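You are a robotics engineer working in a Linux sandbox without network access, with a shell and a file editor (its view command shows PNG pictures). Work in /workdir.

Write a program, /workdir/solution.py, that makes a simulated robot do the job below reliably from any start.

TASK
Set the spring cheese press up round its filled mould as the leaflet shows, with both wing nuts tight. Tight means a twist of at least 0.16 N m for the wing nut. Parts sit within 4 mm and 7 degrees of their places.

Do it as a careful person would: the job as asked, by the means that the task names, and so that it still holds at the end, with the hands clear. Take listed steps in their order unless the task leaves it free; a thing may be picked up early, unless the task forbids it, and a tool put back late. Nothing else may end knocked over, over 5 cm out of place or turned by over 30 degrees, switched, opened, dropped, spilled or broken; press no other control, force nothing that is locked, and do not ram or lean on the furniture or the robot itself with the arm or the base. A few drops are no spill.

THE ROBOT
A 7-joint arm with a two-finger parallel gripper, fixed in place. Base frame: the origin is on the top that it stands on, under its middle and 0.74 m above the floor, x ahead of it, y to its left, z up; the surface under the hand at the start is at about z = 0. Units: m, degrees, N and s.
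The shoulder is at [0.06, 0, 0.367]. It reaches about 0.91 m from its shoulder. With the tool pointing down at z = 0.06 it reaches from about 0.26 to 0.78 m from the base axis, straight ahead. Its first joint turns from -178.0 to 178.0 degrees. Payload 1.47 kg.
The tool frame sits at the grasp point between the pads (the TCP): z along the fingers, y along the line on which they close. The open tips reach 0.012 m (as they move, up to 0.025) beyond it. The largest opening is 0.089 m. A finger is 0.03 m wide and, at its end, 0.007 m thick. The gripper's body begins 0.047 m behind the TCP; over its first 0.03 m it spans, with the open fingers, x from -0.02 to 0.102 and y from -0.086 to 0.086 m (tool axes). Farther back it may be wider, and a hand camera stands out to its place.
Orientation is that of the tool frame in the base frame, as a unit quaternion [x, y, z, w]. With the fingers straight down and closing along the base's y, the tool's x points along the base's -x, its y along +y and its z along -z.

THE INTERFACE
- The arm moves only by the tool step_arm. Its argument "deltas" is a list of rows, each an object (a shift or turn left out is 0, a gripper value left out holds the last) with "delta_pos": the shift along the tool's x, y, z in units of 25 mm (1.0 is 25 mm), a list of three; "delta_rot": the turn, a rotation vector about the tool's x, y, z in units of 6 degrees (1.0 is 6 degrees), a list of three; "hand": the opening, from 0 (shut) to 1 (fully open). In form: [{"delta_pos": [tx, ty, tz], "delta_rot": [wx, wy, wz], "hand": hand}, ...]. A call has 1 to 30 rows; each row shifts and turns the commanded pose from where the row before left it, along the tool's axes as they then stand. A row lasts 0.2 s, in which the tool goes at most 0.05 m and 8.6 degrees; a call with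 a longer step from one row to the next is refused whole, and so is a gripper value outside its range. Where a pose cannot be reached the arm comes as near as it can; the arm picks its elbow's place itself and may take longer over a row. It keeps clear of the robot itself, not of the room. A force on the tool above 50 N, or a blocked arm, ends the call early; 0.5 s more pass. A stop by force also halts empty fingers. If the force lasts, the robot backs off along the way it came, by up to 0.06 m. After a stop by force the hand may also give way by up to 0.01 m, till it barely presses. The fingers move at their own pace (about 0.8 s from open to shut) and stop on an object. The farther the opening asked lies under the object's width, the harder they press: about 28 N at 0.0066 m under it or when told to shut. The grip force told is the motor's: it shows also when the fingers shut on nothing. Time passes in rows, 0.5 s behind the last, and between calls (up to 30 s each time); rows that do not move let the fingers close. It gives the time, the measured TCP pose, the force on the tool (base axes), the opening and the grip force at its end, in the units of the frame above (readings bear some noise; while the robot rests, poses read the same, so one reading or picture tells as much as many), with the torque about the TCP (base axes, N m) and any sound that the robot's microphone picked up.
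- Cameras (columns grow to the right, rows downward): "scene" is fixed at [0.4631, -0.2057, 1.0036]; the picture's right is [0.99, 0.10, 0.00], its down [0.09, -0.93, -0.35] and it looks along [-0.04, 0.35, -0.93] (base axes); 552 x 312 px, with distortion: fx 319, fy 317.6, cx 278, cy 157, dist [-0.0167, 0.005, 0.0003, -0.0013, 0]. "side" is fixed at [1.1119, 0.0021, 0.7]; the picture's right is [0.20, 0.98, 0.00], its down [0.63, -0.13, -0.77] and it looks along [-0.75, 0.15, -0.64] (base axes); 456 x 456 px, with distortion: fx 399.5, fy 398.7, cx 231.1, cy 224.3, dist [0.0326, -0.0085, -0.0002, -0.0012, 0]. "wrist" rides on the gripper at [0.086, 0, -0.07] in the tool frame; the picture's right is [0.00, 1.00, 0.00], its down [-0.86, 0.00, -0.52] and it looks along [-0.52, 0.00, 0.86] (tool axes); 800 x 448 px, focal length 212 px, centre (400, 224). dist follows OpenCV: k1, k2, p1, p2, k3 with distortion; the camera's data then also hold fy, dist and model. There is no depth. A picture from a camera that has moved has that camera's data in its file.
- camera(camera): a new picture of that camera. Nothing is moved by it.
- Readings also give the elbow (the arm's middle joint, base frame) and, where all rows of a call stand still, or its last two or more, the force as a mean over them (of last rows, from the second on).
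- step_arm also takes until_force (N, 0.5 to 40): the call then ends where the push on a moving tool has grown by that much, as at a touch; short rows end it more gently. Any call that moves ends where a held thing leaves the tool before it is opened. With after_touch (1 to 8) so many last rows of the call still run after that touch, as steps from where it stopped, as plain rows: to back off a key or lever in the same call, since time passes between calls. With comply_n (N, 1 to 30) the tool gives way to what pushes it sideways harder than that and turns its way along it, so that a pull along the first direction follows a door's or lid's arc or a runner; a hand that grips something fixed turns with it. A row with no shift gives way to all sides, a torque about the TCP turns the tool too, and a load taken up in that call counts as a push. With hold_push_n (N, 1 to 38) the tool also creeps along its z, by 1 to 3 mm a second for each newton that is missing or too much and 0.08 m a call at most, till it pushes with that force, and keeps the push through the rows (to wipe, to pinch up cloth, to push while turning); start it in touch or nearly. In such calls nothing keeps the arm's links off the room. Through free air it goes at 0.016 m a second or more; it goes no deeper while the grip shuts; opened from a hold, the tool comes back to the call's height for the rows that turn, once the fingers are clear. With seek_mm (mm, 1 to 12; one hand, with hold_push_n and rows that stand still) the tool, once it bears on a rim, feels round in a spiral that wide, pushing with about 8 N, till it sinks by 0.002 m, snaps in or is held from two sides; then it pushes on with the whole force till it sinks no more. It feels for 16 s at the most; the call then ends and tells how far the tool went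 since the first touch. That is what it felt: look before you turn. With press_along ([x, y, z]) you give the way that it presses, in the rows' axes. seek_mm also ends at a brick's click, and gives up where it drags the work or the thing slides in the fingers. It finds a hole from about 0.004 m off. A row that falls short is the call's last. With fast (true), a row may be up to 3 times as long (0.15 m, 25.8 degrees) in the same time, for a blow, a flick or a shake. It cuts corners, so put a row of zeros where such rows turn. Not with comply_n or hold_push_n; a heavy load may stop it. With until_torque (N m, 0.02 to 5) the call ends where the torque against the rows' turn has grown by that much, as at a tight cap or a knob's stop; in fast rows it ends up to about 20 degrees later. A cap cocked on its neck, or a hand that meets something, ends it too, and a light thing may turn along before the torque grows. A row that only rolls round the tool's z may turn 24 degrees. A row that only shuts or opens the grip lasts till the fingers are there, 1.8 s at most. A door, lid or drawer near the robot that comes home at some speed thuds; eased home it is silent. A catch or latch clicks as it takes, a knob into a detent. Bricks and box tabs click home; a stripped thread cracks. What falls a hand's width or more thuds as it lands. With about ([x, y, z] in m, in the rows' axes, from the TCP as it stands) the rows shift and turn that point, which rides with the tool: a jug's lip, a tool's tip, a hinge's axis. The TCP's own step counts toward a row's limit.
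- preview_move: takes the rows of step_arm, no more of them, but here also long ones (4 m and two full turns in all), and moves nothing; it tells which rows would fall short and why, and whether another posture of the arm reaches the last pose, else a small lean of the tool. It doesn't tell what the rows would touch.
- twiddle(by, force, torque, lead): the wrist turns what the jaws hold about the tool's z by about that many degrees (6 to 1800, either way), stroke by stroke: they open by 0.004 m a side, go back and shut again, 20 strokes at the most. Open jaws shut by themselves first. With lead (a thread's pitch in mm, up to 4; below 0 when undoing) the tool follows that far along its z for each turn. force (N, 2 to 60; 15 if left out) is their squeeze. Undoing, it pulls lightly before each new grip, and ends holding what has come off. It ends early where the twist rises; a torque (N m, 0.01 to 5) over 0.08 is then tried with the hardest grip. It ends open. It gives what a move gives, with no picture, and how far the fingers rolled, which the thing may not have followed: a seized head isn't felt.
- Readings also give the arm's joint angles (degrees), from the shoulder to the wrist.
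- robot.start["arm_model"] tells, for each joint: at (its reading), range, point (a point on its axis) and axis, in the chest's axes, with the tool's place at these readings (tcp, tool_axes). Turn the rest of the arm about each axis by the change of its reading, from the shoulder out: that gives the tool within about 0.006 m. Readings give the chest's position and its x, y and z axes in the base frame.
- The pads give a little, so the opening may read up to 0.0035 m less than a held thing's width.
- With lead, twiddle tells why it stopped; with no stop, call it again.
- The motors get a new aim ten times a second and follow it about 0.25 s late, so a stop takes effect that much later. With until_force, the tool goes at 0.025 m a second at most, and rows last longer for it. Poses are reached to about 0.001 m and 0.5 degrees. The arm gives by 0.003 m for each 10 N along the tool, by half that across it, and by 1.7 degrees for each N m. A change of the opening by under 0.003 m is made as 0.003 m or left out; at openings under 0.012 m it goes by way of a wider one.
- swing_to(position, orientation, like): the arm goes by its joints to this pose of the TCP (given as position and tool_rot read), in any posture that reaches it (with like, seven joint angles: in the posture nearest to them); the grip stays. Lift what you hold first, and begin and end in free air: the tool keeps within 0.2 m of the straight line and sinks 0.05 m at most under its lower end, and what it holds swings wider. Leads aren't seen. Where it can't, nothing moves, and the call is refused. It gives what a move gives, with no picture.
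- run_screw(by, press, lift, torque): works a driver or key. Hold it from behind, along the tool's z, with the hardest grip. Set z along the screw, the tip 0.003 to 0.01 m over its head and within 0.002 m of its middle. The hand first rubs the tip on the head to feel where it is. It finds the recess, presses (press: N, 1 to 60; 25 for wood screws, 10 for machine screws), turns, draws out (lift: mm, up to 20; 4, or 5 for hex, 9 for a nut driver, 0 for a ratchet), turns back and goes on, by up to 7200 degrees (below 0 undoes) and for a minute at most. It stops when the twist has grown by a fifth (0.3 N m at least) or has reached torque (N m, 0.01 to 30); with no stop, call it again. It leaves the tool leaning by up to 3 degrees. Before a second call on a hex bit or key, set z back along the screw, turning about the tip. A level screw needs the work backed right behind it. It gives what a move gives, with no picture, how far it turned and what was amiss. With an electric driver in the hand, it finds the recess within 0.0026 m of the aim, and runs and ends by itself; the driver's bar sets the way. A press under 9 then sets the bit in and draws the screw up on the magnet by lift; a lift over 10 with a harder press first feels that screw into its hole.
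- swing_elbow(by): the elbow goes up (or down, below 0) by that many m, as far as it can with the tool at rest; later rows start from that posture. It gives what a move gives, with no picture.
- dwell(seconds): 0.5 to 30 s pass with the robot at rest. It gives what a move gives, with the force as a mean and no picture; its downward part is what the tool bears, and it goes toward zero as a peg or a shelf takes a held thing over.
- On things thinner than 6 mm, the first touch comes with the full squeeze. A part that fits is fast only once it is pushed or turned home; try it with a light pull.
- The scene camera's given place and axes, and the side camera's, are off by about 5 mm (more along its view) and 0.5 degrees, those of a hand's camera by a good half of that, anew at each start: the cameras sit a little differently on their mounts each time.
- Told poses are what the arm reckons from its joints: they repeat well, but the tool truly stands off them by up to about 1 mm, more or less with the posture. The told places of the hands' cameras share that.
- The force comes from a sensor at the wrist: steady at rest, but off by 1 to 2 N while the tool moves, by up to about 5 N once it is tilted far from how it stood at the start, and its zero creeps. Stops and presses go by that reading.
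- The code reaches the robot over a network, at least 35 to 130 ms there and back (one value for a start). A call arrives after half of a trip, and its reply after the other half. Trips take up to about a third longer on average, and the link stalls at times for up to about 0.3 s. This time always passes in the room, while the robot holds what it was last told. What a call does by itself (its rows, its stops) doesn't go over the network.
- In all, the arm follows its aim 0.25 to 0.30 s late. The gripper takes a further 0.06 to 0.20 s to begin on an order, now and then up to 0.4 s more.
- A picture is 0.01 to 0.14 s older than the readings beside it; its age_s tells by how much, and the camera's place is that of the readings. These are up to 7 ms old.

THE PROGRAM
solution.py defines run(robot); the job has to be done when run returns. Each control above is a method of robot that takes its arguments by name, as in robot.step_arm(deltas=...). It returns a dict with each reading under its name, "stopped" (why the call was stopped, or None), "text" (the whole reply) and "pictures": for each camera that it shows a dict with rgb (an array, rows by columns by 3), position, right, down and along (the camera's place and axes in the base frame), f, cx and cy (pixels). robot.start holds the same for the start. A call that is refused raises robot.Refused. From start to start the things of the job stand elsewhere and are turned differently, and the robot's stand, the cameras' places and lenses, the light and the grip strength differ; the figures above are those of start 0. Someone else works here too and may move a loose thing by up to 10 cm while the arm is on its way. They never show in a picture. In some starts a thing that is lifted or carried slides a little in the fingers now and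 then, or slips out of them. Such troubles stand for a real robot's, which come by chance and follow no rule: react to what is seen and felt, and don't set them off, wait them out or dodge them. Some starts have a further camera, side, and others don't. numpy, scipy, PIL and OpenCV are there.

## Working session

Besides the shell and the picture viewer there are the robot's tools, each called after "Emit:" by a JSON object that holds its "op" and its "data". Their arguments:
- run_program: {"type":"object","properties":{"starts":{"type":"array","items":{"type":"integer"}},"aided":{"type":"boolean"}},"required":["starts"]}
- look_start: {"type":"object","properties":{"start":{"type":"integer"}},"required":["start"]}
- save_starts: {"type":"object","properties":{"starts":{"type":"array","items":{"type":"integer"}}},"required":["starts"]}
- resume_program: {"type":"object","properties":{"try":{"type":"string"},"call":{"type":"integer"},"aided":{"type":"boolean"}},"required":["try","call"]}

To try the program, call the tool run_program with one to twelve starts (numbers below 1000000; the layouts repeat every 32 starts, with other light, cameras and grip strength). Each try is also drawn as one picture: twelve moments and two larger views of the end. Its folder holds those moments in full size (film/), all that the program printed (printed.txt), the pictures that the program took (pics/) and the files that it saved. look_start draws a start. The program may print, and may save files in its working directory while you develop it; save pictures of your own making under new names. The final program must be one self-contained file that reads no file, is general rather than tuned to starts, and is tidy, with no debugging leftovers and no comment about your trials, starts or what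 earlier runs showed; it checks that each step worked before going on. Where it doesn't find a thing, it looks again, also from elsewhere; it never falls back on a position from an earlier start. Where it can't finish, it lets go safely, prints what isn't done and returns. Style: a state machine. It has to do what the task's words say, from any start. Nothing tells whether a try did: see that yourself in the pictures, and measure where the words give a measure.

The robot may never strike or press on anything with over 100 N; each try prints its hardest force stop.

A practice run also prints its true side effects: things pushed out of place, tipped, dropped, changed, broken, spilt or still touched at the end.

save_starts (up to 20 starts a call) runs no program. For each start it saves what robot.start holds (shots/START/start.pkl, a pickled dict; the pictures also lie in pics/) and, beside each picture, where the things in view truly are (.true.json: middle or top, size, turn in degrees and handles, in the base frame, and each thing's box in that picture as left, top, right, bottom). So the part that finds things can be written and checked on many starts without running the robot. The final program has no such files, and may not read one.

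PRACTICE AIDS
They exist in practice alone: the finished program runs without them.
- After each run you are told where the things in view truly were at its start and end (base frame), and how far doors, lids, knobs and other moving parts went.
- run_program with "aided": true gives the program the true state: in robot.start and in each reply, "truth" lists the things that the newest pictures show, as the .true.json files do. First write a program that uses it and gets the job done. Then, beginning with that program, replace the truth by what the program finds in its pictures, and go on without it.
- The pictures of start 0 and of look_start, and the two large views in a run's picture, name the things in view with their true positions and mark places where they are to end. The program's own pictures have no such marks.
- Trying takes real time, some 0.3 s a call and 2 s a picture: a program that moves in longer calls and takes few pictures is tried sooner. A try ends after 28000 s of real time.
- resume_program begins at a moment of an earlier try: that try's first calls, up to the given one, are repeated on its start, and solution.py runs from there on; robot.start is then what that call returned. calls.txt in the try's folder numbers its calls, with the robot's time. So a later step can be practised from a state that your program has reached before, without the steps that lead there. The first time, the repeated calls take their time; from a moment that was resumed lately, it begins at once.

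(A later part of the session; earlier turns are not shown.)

View /workdir/dev/s0.png

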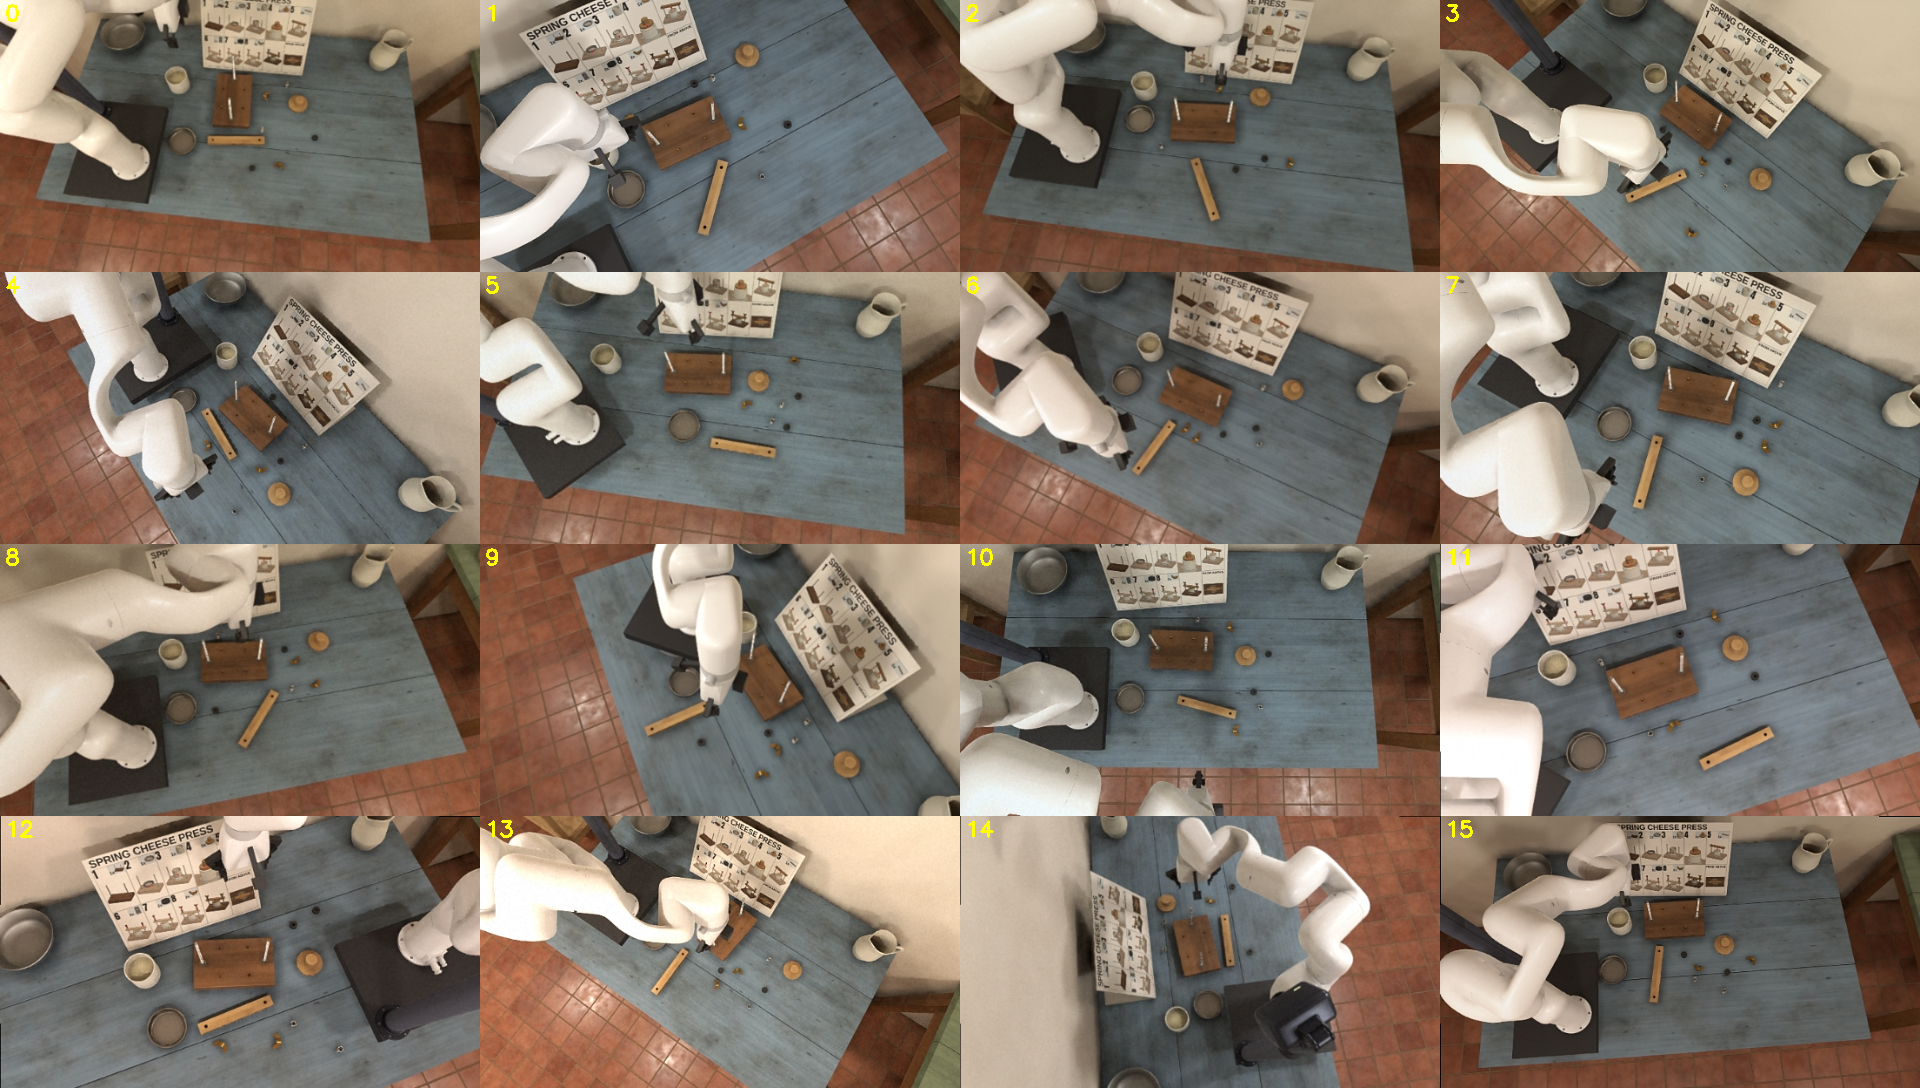

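View /workdir/dev/s1.png

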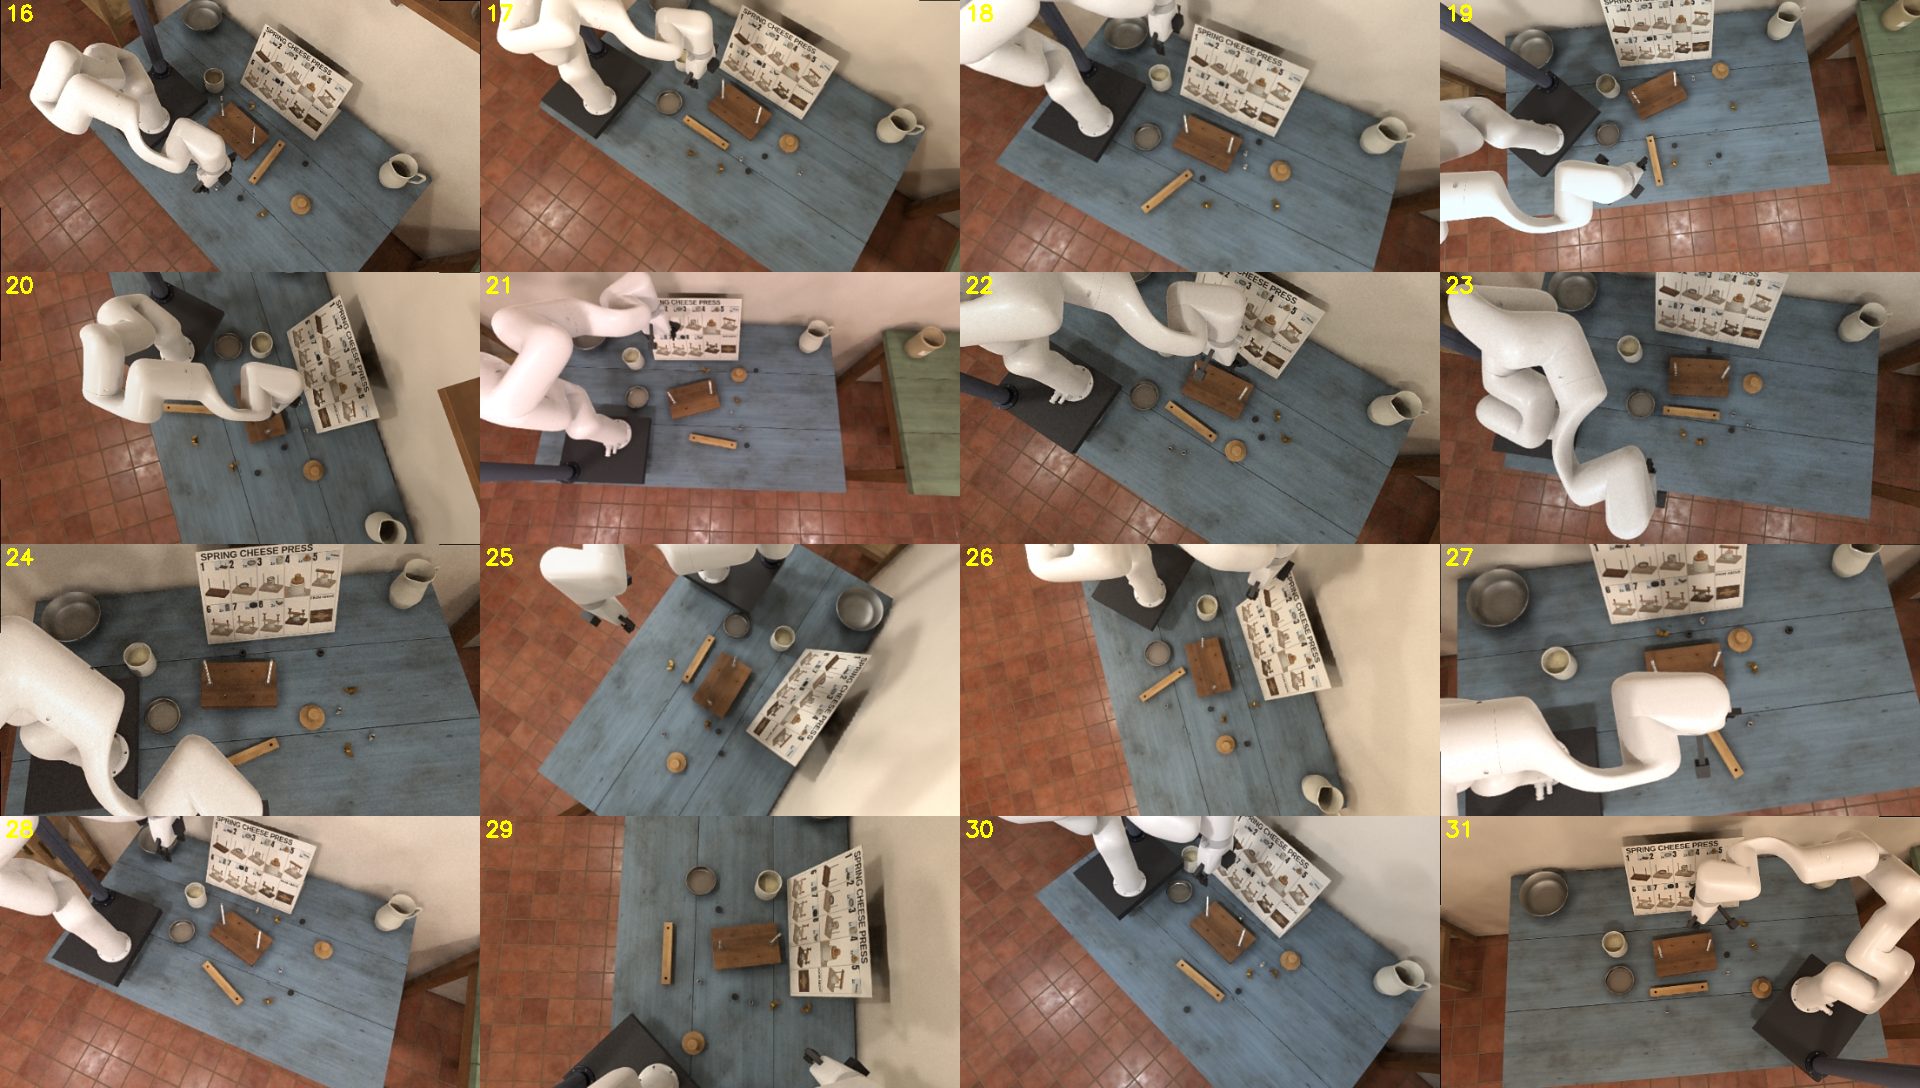

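```bash
cd /workdir; cat > dev/truth.py <<'E'
import json, glob, numpy as np
def truth(s):
    out=[]
    for f in sorted(glob.glob(f'/workdir/shots/{s}/pics/*.true.json')):
        for t in json.load(open(f))['things']:
            if not any(o['name']==t['name'] and o['centre']==t['centre'] for o in out): out.append(t)
    return out
if __name__=='__main__':
    import collections
    sizes=collections.defaultdict(list)
    for s in range(32):
        T=truth(s)
        print(s,len(T),' '.join(f"{t['name'].split()[-1][:4]}({t['centre'][0]:.2f},{t['centre'][1]:.2f};{np.hypot(*t['centre'][:2]):.2f}{',T' if t['tilt'] else ''})" for t in sorted(T,key=lambda t:t['name'])))
        for t in T: sizes[t['name']].append((tuple(t['size']),t['tilt'],tuple(t['foot_top_z'])))
    for k,v in sizes.items(): print(k,collections.Counter(v))
E
python3 dev/truth.py
```

```text
0 12 foll(0.63,0.33;0.71) leaf(0.43,0.56;0.71) bar(0.40,0.14;0.42) dish(0.19,0.12;0.23) moul(0.14,0.37;0.39) base(0.37,0.31;0.48) spri(0.58,0.41;0.71) spri(0.49,0.20;0.53) coll(0.47,0.05;0.47) coll(0.70,0.19;0.72) nut(0.57,0.06;0.57,T) nut(0.50,0.35;0.61,T)
1 12 foll(0.41,-0.71;0.82) leaf(0.56,-0.39;0.68) bar(0.07,-0.41;0.41) dish(0.21,-0.20;0.29) moul(0.34,-0.18;0.38) base(0.28,-0.42;0.51) spri(0.05,-0.56;0.56) spri(0.39,-0.58;0.70) coll(0.15,-0.71;0.72) coll(0.41,-0.52;0.66) nut(0.40,-0.29;0.49,T) nut(0.22,-0.58;0.63,T)
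2 12 foll(0.64,0.30;0.71) leaf(0.55,0.47;0.73) bar(0.47,-0.07;0.48) dish(0.21,0.15;0.25) moul(0.20,0.28;0.34) base(0.44,0.16;0.47) spri(0.30,0.06;0.31) spri(0.41,0.35;0.54) coll(0.67,0.06;0.67) coll(0.57,0.01;0.57) nut(0.76,0.05;0.76,T) nut(0.48,0.32;0.58,T)
3 11 foll(0.72,0.33;0.79) bar(0.45,0.08;0.46) dish(0.21,0.09;0.23) moul(0.19,0.38;0.43) base(0.40,0.36;0.54) spri(0.55,0.21;0.59) spri(0.64,0.23;0.68) coll(0.59,0.31;0.67) coll(0.34,0.25;0.42) nut(0.52,0.25;0.58,T) nut(0.64,0.04;0.64,T)
4 11 foll(0.69,0.11;0.70) bar(0.39,0.06;0.40) dish(0.20,0.03;0.20) moul(0.15,0.27;0.31) base(0.42,0.20;0.47) spri(0.62,0.29;0.68) spri(0.65,-0.05;0.65) coll(0.39,0.32;0.51) coll(0.61,0.18;0.64) nut(0.41,0.00;0.41,T) nut(0.59,0.11;0.60,T)
5 12 foll(0.62,-0.20;0.66) leaf(0.68,0.11;0.68) bar(0.43,-0.36;0.56) dish(0.32,-0.18;0.36) moul(0.24,0.18;0.30) base(0.47,-0.06;0.47) spri(0.57,-0.34;0.66) spri(0.63,-0.32;0.71) coll(0.60,-0.39;0.71) coll(0.70,-0.33;0.78) nut(0.78,-0.22;0.81,T) nut(0.54,-0.24;0.59,T)
6 11 foll(0.82,-0.32;0.89) bar(0.28,-0.35;0.45) dish(0.26,-0.08;0.28) moul(0.39,0.00;0.39) base(0.48,-0.23;0.53) spri(0.72,-0.28;0.78) spri(0.63,-0.47;0.78) coll(0.53,-0.39;0.65) coll(0.65,-0.41;0.76) nut(0.43,-0.37;0.57,T) nut(0.41,-0.32;0.52,T)
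7 11 foll(0.69,0.00;0.69) bar(0.42,-0.11;0.43) dish(0.26,-0.03;0.26) moul(0.22,0.21;0.30) base(0.44,0.17;0.47) spri(0.66,0.33;0.74) spri(0.57,-0.06;0.57) coll(0.64,0.19;0.67) coll(0.61,0.12;0.62) nut(0.70,0.20;0.73,T) nut(0.70,0.13;0.71,T)
8 12 foll(0.72,0.28;0.77) leaf(0.39,0.51;0.65) bar(0.44,0.04;0.45) dish(0.19,0.12;0.22) moul(0.19,0.31;0.36) base(0.40,0.25;0.47) spri(0.36,0.36;0.51) spri(0.58,0.12;0.59) coll(0.30,0.09;0.32) coll(0.59,0.27;0.65) nut(0.62,0.22;0.65,T) nut(0.67,0.12;0.68,T)
9 11 foll(0.65,-0.26;0.70) bar(0.12,-0.31;0.33) dish(0.09,-0.18;0.21) moul(0.21,0.06;0.22) base(0.34,-0.10;0.35) spri(0.48,-0.25;0.54) spri(0.50,-0.18;0.53) coll(0.22,-0.35;0.41) coll(0.40,-0.25;0.47) nut(0.42,-0.38;0.57,T) nut(0.44,-0.29;0.53,T)
10 11 foll(0.62,0.21;0.66) bar(0.48,0.02;0.48) dish(0.20,0.05;0.21) moul(0.18,0.29;0.34) base(0.39,0.23;0.45) spri(0.67,0.02;0.67) spri(0.45,0.35;0.56) coll(0.71,0.22;0.74) coll(0.65,0.07;0.66) nut(0.57,0.32;0.65,T) nut(0.59,-0.07;0.59,T)
11 12 foll(0.68,-0.34;0.76) leaf(0.64,0.06;0.65) bar(0.42,-0.47;0.63) dish(0.21,-0.11;0.24) moul(0.38,0.07;0.38) base(0.47,-0.18;0.50) spri(0.34,-0.24;0.42) spri(0.45,-0.01;0.45) coll(0.63,-0.43;0.76) coll(0.64,-0.17;0.66) nut(0.39,-0.29;0.48,T) nut(0.74,-0.24;0.78,T)
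12 12 foll(0.14,0.28;0.31) leaf(0.45,0.56;0.71) bar(0.07,0.53;0.54) dish(0.10,0.72;0.73) moul(0.27,0.74;0.78) base(0.21,0.49;0.53) spri(-0.12,0.30;0.32) spri(-0.01,0.39;0.39) coll(0.28,0.19;0.34) coll(0.26,0.28;0.38) nut(-0.04,0.45;0.45,T) nut(0.00,0.60;0.60,T)
13 12 foll(0.76,0.18;0.78) leaf(0.35,0.42;0.55) bar(0.34,-0.10;0.36) dish(0.20,-0.02;0.21) moul(0.21,0.22;0.31) base(0.44,0.17;0.48) spri(0.69,-0.04;0.69) spri(0.65,0.16;0.67) coll(0.71,0.05;0.71) coll(0.51,0.01;0.51) nut(0.57,0.05;0.58,T) nut(0.53,-0.04;0.53,T)
14 12 foll(0.53,0.39;0.66) leaf(0.35,0.57;0.67) bar(0.34,0.17;0.38) dish(0.09,0.28;0.29) moul(0.05,0.40;0.40) base(0.33,0.29;0.44) spri(0.33,0.42;0.53) spri(0.45,0.41;0.60) coll(0.28,0.08;0.29) coll(0.57,0.11;0.58) nut(0.69,0.19;0.72,T) nut(0.52,0.21;0.56,T)
15 12 foll(0.61,0.24;0.65) leaf(0.43,0.56;0.71) bar(0.34,0.14;0.37) dish(0.18,0.17;0.24) moul(0.21,0.35;0.41) base(0.42,0.35;0.55) spri(0.59,0.06;0.59) spri(0.48,0.11;0.50) coll(0.45,0.21;0.50) coll(0.61,0.13;0.62) nut(0.50,0.15;0.52,T) nut(0.70,0.17;0.72,T)
16 11 foll(0.69,0.18;0.71) bar(0.48,0.22;0.53) dish(0.23,0.03;0.24) moul(0.06,0.32;0.33) base(0.30,0.23;0.38) spri(0.42,-0.00;0.42) spri(0.32,-0.01;0.32) coll(0.51,0.04;0.51) coll(0.59,0.33;0.68) nut(0.25,0.36;0.44,T) nut(0.61,0.06;0.61,T)
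17 12 foll(0.76,0.30;0.82) leaf(0.54,0.52;0.75) bar(0.46,0.15;0.48) dish(0.25,0.17;0.31) moul(0.19,0.36;0.41) base(0.52,0.30;0.60) spri(0.64,0.14;0.65) spri(0.86,0.22;0.89) coll(0.71,0.20;0.74) coll(0.69,0.11;0.69) nut(0.59,0.06;0.59,T) nut(0.46,0.04;0.46,T)
18 13 foll(0.74,0.15;0.76) leaf(0.46,0.37;0.59) bar(0.40,-0.10;0.41) dish(0.23,0.05;0.23) moul(0.15,0.29;0.33) base(0.45,0.13;0.47) spri(0.60,0.16;0.62) spri(0.62,0.11;0.63) coll(0.49,0.00;0.49) coll(0.62,0.23;0.67) basi(-0.09,0.42;0.43) nut(0.77,0.03;0.77,T) nut(0.55,-0.08;0.56,T)
19 11 foll(0.41,0.70;0.81) bar(0.44,0.20;0.48) dish(0.20,0.15;0.26) moul(0.07,0.32;0.33) base(0.26,0.43;0.50) spri(0.63,0.34;0.72) spri(0.34,0.59;0.68) coll(0.64,0.39;0.75) coll(0.46,0.30;0.55) nut(0.56,0.60;0.82,T) nut(0.51,0.24;0.56,T)
20 12 foll(0.72,-0.14;0.73) leaf(0.59,0.20;0.62) bar(0.19,-0.16;0.25) dish(0.20,0.13;0.24) moul(0.31,0.18;0.36) base(0.43,-0.04;0.43) spri(0.62,-0.03;0.62) spri(0.55,0.06;0.56) coll(0.53,-0.25;0.59) coll(0.58,-0.12;0.59) nut(0.44,-0.27;0.52,T) nut(0.26,-0.26;0.37,T)
21 12 foll(0.39,-0.52;0.65) leaf(0.56,-0.30;0.64) bar(0.06,-0.40;0.41) dish(0.26,-0.03;0.26) moul(0.45,0.00;0.45) base(0.25,-0.30;0.39) spri(0.12,-0.53;0.54) spri(0.20,-0.48;0.52) coll(0.42,-0.60;0.73) coll(0.04,-0.56;0.56) nut(0.26,-0.51;0.57,T) nut(0.41,-0.35;0.54,T)
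22 12 foll(0.16,-0.58;0.61) leaf(0.57,-0.37;0.68) bar(0.17,-0.39;0.43) dish(0.16,-0.20;0.25) moul(0.37,-0.16;0.40) base(0.32,-0.41;0.52) spri(0.04,-0.39;0.39) spri(0.06,-0.43;0.44) coll(0.30,-0.59;0.66) coll(0.26,-0.64;0.69) nut(0.35,-0.65;0.74,T) nut(0.29,-0.72;0.78,T)
23 11 foll(0.76,0.25;0.80) bar(0.53,0.10;0.54) dish(0.34,0.11;0.35) moul(0.27,0.32;0.41) base(0.54,0.24;0.60) spri(0.76,0.09;0.76) spri(0.69,0.12;0.70) coll(0.57,0.36;0.68) coll(0.69,0.06;0.70) nut(0.58,0.00;0.58,T) nut(0.51,0.02;0.51,T)
24 11 foll(0.64,0.08;0.64) bar(0.42,-0.02;0.42) dish(0.19,0.12;0.23) moul(0.13,0.30;0.33) base(0.43,0.20;0.47) spri(0.72,0.09;0.72) spri(0.80,-0.00;0.80) coll(0.70,0.29;0.76) coll(0.45,0.31;0.55) nut(0.77,0.15;0.79,T) nut(0.73,-0.03;0.73,T)
25 11 foll(0.77,0.29;0.82) bar(0.38,0.13;0.40) dish(0.18,0.19;0.26) moul(0.13,0.38;0.40) base(0.42,0.27;0.50) spri(0.50,0.42;0.65) spri(0.71,0.19;0.73) coll(0.58,0.36;0.69) coll(0.65,0.42;0.77) nut(0.47,0.05;0.47,T) nut(0.58,0.31;0.66,T)
26 12 foll(0.62,-0.38;0.73) leaf(0.59,0.07;0.60) bar(0.27,-0.29;0.40) dish(0.19,-0.19;0.27) moul(0.28,0.07;0.29) base(0.40,-0.14;0.43) spri(0.51,-0.07;0.52) spri(0.33,-0.36;0.49) coll(0.50,-0.29;0.57) coll(0.70,-0.34;0.78) nut(0.57,-0.29;0.64,T) nut(0.65,-0.18;0.67,T)
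27 11 foll(0.36,-0.58;0.68) bar(0.05,-0.47;0.47) dish(0.09,-0.24;0.26) moul(0.34,-0.03;0.35) base(0.28,-0.40;0.49) spri(0.43,-0.47;0.64) spri(0.10,-0.57;0.58) coll(0.37,-0.74;0.83) coll(0.40,-0.43;0.59) nut(0.41,-0.34;0.54,T) nut(0.26,-0.61;0.66,T)
28 12 foll(0.81,0.34;0.87) leaf(0.42,0.55;0.69) bar(0.48,0.05;0.48) dish(0.23,0.19;0.30) moul(0.21,0.36;0.42) base(0.47,0.25;0.54) spri(0.49,0.41;0.63) spri(0.67,0.18;0.70) coll(0.74,0.12;0.75) coll(0.69,0.43;0.81) nut(0.67,0.05;0.67,T) nut(0.58,0.40;0.71,T)
29 12 foll(0.20,0.01;0.20) bar(0.35,0.30;0.46) dish(0.61,0.41;0.73) jug(0.34,-0.47;0.58) moul(0.76,0.22;0.80) base(0.56,0.12;0.57) spri(0.36,0.15;0.39) spri(0.44,-0.03;0.44) coll(0.59,0.29;0.65) coll(0.41,0.02;0.41) nut(0.49,-0.09;0.50,T) nut(0.56,-0.17;0.59,T)
30 12 foll(0.70,0.23;0.74) leaf(0.41,0.39;0.57) bar(0.51,-0.07;0.52) dish(0.18,0.14;0.23) moul(0.12,0.28;0.30) base(0.44,0.13;0.46) spri(0.45,0.23;0.50) spri(0.64,0.14;0.65) coll(0.64,0.00;0.64) coll(0.55,-0.18;0.58) nut(0.63,0.08;0.63,T) nut(0.69,0.15;0.71,T)
31 12 foll(0.19,0.07;0.20) leaf(0.68,-0.06;0.68) bar(0.43,0.27;0.51) dish(0.62,0.39;0.73) moul(0.72,0.30;0.78) base(0.50,0.16;0.52) spri(0.41,0.36;0.54) spri(0.33,0.10;0.34) coll(0.57,0.04;0.57) coll(0.38,0.05;0.38) nut(0.32,-0.05;0.33,T) nut(0.40,-0.10;0.41,T)
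press base Counter({((0.23, 0.144, 0.193), 0, (0.0, 0.193)): 32})
drip dish Counter({((0.108, 0.108, 0.02), 0, (0.0, 0.02)): 32})
filled cheese mould Counter({((0.084, 0.084, 0.072), 0, (0.0, 0.072)): 32})
cheese follower Counter({((0.076, 0.076, 0.044), 0, (0.0, 0.044)): 32})
cross bar Counter({((0.216, 0.03, 0.018), 0, (0.0, 0.018)): 32})
press spring Counter({((0.015, 0.015, 0.028), 0, (0.0, 0.028)): 64})
thrust collar Counter({((0.024, 0.024, 0.009), 0, (0.0, 0.009)): 64})
wing nut Counter({((0.042, 0.016, 0.021), 90, (0.0, 0.016)): 64})
cheese press leaflet Counter({((0.42, 0.193, 0.265), 0, (0.0, 0.265)): 19})
tin whey basin Counter({((0.19, 0.19, 0.062), 0, (0.0, 0.062)): 1})
enamel whey jug Counter({((0.151, 0.1, 0.15), 0, (0.0, 0.15)): 1})
```

```bash
cd /workdir; cat > dev/common.py <<'E'
import numpy as np, cv2, pickle, time
from scipy.spatial.transform import Rotation as Rot
def pose(r): return np.array(r['position'],float), Rot.from_quat(r['tool_rot']).as_matrix()
def down(yaw):
    "tool x points along heading yaw"
    c,s=np.cos(np.radians(yaw)),np.sin(np.radians(yaw))
    return np.array([[c,s,0],[s,-c,0],[0,0,-1.]])
def rows_to(p0,R0,p1,R1,hand=None,step=0.045,astep=8.0):
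    rv=Rot.from_matrix(R0.T@R1).as_rotvec()
    n=max(1,int(np.ceil(max(np.linalg.norm(p1-p0)/step,np.degrees(np.linalg.norm(rv))/astep))))
    rows=[];R=R0
    for i in range(n):
        row={'delta_pos':list(map(float,R.T@(p1-p0)/n/0.025)),'delta_rot':list(map(float,np.degrees(rv)/n/6))}
        if hand is not None: row['hand']=hand
        rows.append(row); R=R@Rot.from_rotvec(rv/n).as_matrix()
    return rows
class A:
    def __init__(s,robot): s.robot=robot; s.r=robot.start; s.n=0
    def go(s,p,R=None,hand=None,step=0.045,astep=8.0,**kw):
        p0,R0=pose(s.r)
        if R is None: R=R0
        rows=rows_to(p0,R0,np.array(p,float),R,hand,step,astep)
        for i in range(0,len(rows),30):
            s.r=s.robot.step_arm(deltas=rows[i:i+30],**kw)
        p1,R1=pose(s.r)
        print('go',np.round(p,4),'err',np.round((p1-p)*1000,1),round(np.degrees(Rot.from_matrix(R1.T@R).magnitude()),2),'F',s.r['wrist_force'],'w',s.r['width'],s.r['finger_force'],s.r['stopped'],s.r['joint angles'],list(s.r.get('pictures',{})))
        return s.r
    def hand(s,h):
        s.r=s.robot.step_arm(deltas=[{'hand':h}]); print('hand',h,s.r['width'],s.r['finger_force'],s.r['wrist_force']); return s.r
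    def pic(s,cam='wrist',name=None):
        r=s.robot.camera(camera=cam)
        s.n+=1
        pickle.dump((r,s.r),open(f'{name or cam}_{s.n:03d}.pkl','wb'))
        return r
def things(r,name): return [t for t in r['truth'] if t['name']==name]
E
cat dev/common.py > solution.py; cat >> solution.py <<'E'
def run(robot):
    a=A(robot)
    print(robot.start['truth'])
    print([x for x in dir(robot) if not x.startswith('_')])
    # leaflet: camera looks at it square on
    def lookat(c,target,up=np.array([0,0,1.])):
        al=target-c; al/=np.linalg.norm(al); right=np.cross(al,up); right/=np.linalg.norm(right); dn=np.cross(al,right)
        C=np.array([right,dn,al]).T
        Ct=np.array([[0,1,0],[-0.857,0,-0.515],[-0.515,0,0.857]]).T
        R=Rot.from_matrix(C@Ct.T).as_matrix()
        return c-R@np.array([0.086,0,-0.07]),R
    r=a.go([0.33,0.25,0.36],down(-90))
    print(r['text'])
    for x in (0.33,0.43,0.53):
        p,R=lookat(np.array([x,0.36,0.27]),np.array([x,0.53,0.16]))
        p=np.array([x,0.40,0.29]); R=down(-90)@Rot.from_euler('y',0,degrees=True).as_matrix()
        p,R=lookat(np.array([x,0.37,0.31]),np.array([x,0.53,0.20]))
        print(p,R)
        a.go(p,R); r=a.pic(); print(r['text'], r.keys())
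E
```

```text
(no output)
```

Emit:
{"op": "run_program", "data": {"starts": [0], "aided": true}}

```text
start 0: the program ran to its end; ended at 12 s after 7 calls; force stops 0; side effects: none; picture: runs/004_start0/film.png
truly, at the start (base frame, m): press base middle [0.367, 0.312, 0.096], turned -88.0 degrees; drip dish middle [0.193, 0.119, 0.01], turned 16.0 degrees; filled cheese mould middle [0.135, 0.369, 0.036], turned -176.0 degrees; cheese follower middle [0.628, 0.33, 0.022], turned 28.0 degrees; cross bar middle [0.399, 0.145, 0.009], turned 6.0 degrees; press spring middle [0.579, 0.409, 0.014], turned 105.0 degrees; thrust collar middle [0.469, 0.046, 0.005], turned -141.0 degrees; press spring middle [0.493, 0.198, 0.014], turned -140.0 degrees; thrust collar middle [0.698, 0.19, 0.005], turned -28.0 degrees; wing nut middle [0.567, 0.064, 0.008], turned -16.0 degrees; wing nut middle [0.499, 0.351, 0.008], turned 73.0 degrees; cheese press leaflet middle [0.431, 0.562, 0.133], turned 0.0 degrees
truly, at the end (base frame, m): press base middle [0.377, 0.313, 0.096], turned -83.0 degrees; drip dish middle [0.193, 0.119, 0.01], turned 16.0 degrees; filled cheese mould middle [0.135, 0.369, 0.036], turned -176.0 degrees; cheese follower middle [0.628, 0.33, 0.022], turned 28.0 degrees; cross bar middle [0.399, 0.145, 0.009], turned 6.0 degrees; press spring middle [0.579, 0.409, 0.014], turned 105.0 degrees; thrust collar middle [0.469, 0.046, 0.005], turned -141.0 degrees; press spring middle [0.493, 0.198, 0.014], turned -140.0 degrees; thrust collar middle [0.698, 0.19, 0.005], turned -28.0 degrees; wing nut middle [0.567, 0.064, 0.008], turned -16.0 degrees; wing nut middle [0.499, 0.351, 0.008], turned 73.0 degrees; cheese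 press leaflet middle [0.431, 0.562, 0.133], turned 0.0 degrees
oot_top_z': [0.0, 0.028]}, {'name': 'thrust collar', 'centre': [0.698, 0.19, 0.005], 'size': [0.024, 0.024, 0.009], 'yaw': -28.0, 'tilt': 0, 'foot_top_z': [0.0, 0.009]}, {'name': 'wing nut', 'centre': [0.567, 0.064, 0.008], 'size': [0.042, 0.016, 0.021], 'yaw': -16.0, 'tilt': 90, 'foot_top_z': [0.0, 0.016]}, {'name': 'wing nut', 'centre': [0.499, 0.351, 0.008], 'size': [0.042, 0.016, 0.021], 'yaw': 73.0, 'tilt': 90, 'foot_top_z': [0.0, 0.016]}, {'name': 'cheese press leaflet', 'centre': [0.431, 0.562, 0.133], 'size': [0.42, 0.193, 0.265], 'yaw': 0.0, 'tilt': 0, 'foot_top_z': [0.0, 0.265]}]
['Refused', 'start']
go [0.33 0.25 0.36] err [-0.4 -0.9  1. ] 0.23 F [-0.2, 0.1, -0.2] w 0.0889 0.0 None [139.1, -75.1, -56.2, 126.2, -57.0, 106.3, -175.1] []
time_s: 3.8
position: [0.3296, 0.2491, 0.361]
tool_rot: [-0.706, 0.708, -0.001, 0.001]
wrist_force: [-0.2, 0.1, -0.2]
torque: [-0.04, -0.02, 0.01]
width: 0.0889
finger_force: 0.0
joint angles: [139.1, -75.1, -56.2, 126.2, -57.0, 106.3, -175.1]
elbow: [0.2969, -0.1479, 0.471]
joints allow a turn about the tool's z of: [360.0, -10.0]
chest position: [0.0001, -0.0001, 0.3671]
chest axes: [[1.0, 0.0, 0.0], [0.0, 1.0, 0.0], [0.0, 0.0, 1.0]]
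[0.33       0.43461068 0.21988086] [[ 2.77555756e-16  1.00000000e+00 -1.11022302e-16]
 [ 6.11435775e-02  5.55111512e-17  9.98128981e-01]
 [ 9.98128981e-01 -3.33066907e-16 -6.11435775e-02]]
go [0.33   0.4346 0.2199] err [-0.7  0.6  0.5] 0.25 F [0.7, 1.8, -0.5] w 0.0889 0.0 None [138.2, -100.6, -115.7, 148.0, -28.7, -19.4, -87.3] []
taken dict_keys(['stopped', 'text', 'taken', 'truth', 'pictures'])
[0.43       0.43461068 0.21988086] [[ 2.77555756e-16  1.00000000e+00 -1.11022302e-16]
 [ 6.11435775e-02  5.55111512e-17  9.98128981e-01]
 [ 9.98128981e-01 -3.33066907e-16 -6.11435775e-02]]
go [0.43   0.4346 0.2199] err [0.2 0.5 0.9] 0.44 F [0.2, 1.7, 0.0] w 0.0889 0.1 None [137.2, -103.4, -108.4, 132.5, -27.4, -2.3, -84.7] []
taken dict_keys(['stopped', 'text', 'taken', 'truth', 'pictures'])
[0.53       0.43461068 0.21988086] [[ 2.77555756e-16  1.00000000e+00 -1.11022302e-16]
 [ 6.11435775e-02  5.55111512e-17  9.98128981e-01]
 [ 9.98128981e-01 -3.33066907e-16 -6.11435775e-02]]
go [0.53   0.4346 0.2199] err [-78.9  -0.1  -0.4] 0.41 F [0.6, 1.6, -0.2] w 0.0889 0.1 stopped in row 3: the arm was blocked (forearm on something outside); the commanded pose is now the measured one [137.8, -104.1, -107.1, 129.1, -27.1, 0.2, -84.6] []
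taken dict_keys(['stopped', 'text', 'taken', 'truth', 'pictures'])
```

```bash
cd /workdir; ls -R runs/004_start0; cat runs/004_start0/calls.txt
```

```text
runs/004_start0:
calls.txt
film
film.png
pics
printed.txt
solution.py
wrist_001.pkl
wrist_002.pkl
wrist_003.pkl

runs/004_start0/film:
00_0s.png
01_0s.png
02_0s.png
03_9s.png
04_9s.png
05_9s.png
06_9s.png
07_9s.png
08_9s.png
09_12s.png
10_12s.png
11_12s.png

runs/004_start0/pics:
000_scene.json
000_scene.png
000_side.json
000_side.png
000_wrist.json
000_wrist.png
004_wrist.json
004_wrist.png
006_wrist.json
006_wrist.png
008_wrist.json
008_wrist.png
1 3.8 s step_arm
2 9.1 s step_arm
3 9.2 s camera
4 10.4 s step_arm
5 10.5 s camera
6 11.5 s step_arm
7 11.6 s camera
```

View /workdir/runs/004_start0/film.png

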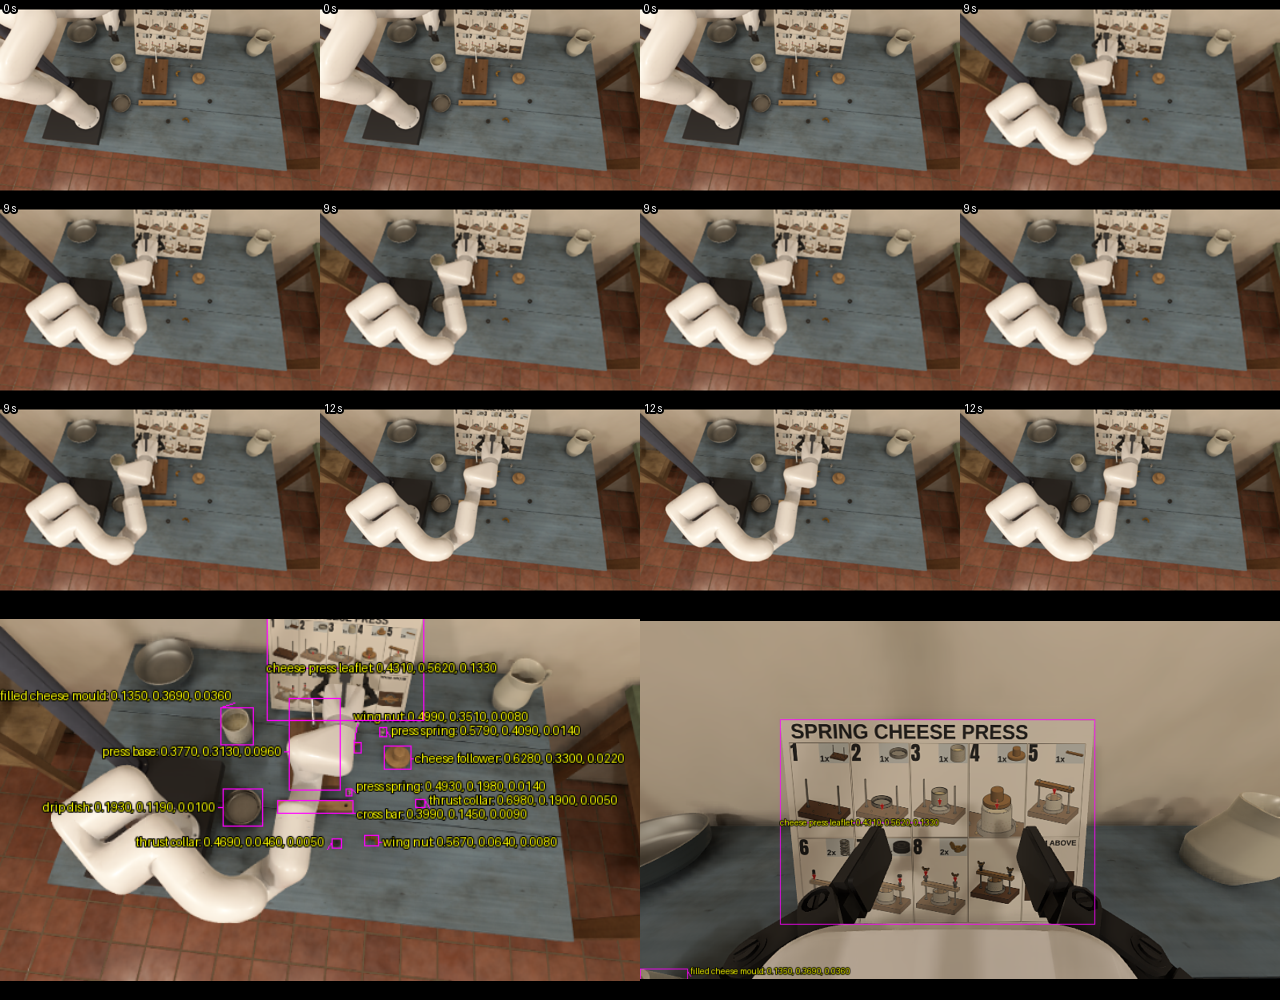

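```bash
cd /workdir; python3 -c "
import cv2,numpy as np
a=cv2.imread('runs/004_start0/pics/006_wrist.png')
cv2.imwrite('dev/v.png',cv2.resize(a[110:400,190:620],None,fx=4,fy=4,interpolation=cv2.INTER_CUBIC))
a=cv2.imread('runs/004_start0/pics/004_wrist.png')
cv2.imwrite('dev/v2.png',cv2.resize(a[110:400,290:720],None,fx=4,fy=4,interpolation=cv2.INTER_CUBIC))
"
```

```text
(no output)
```

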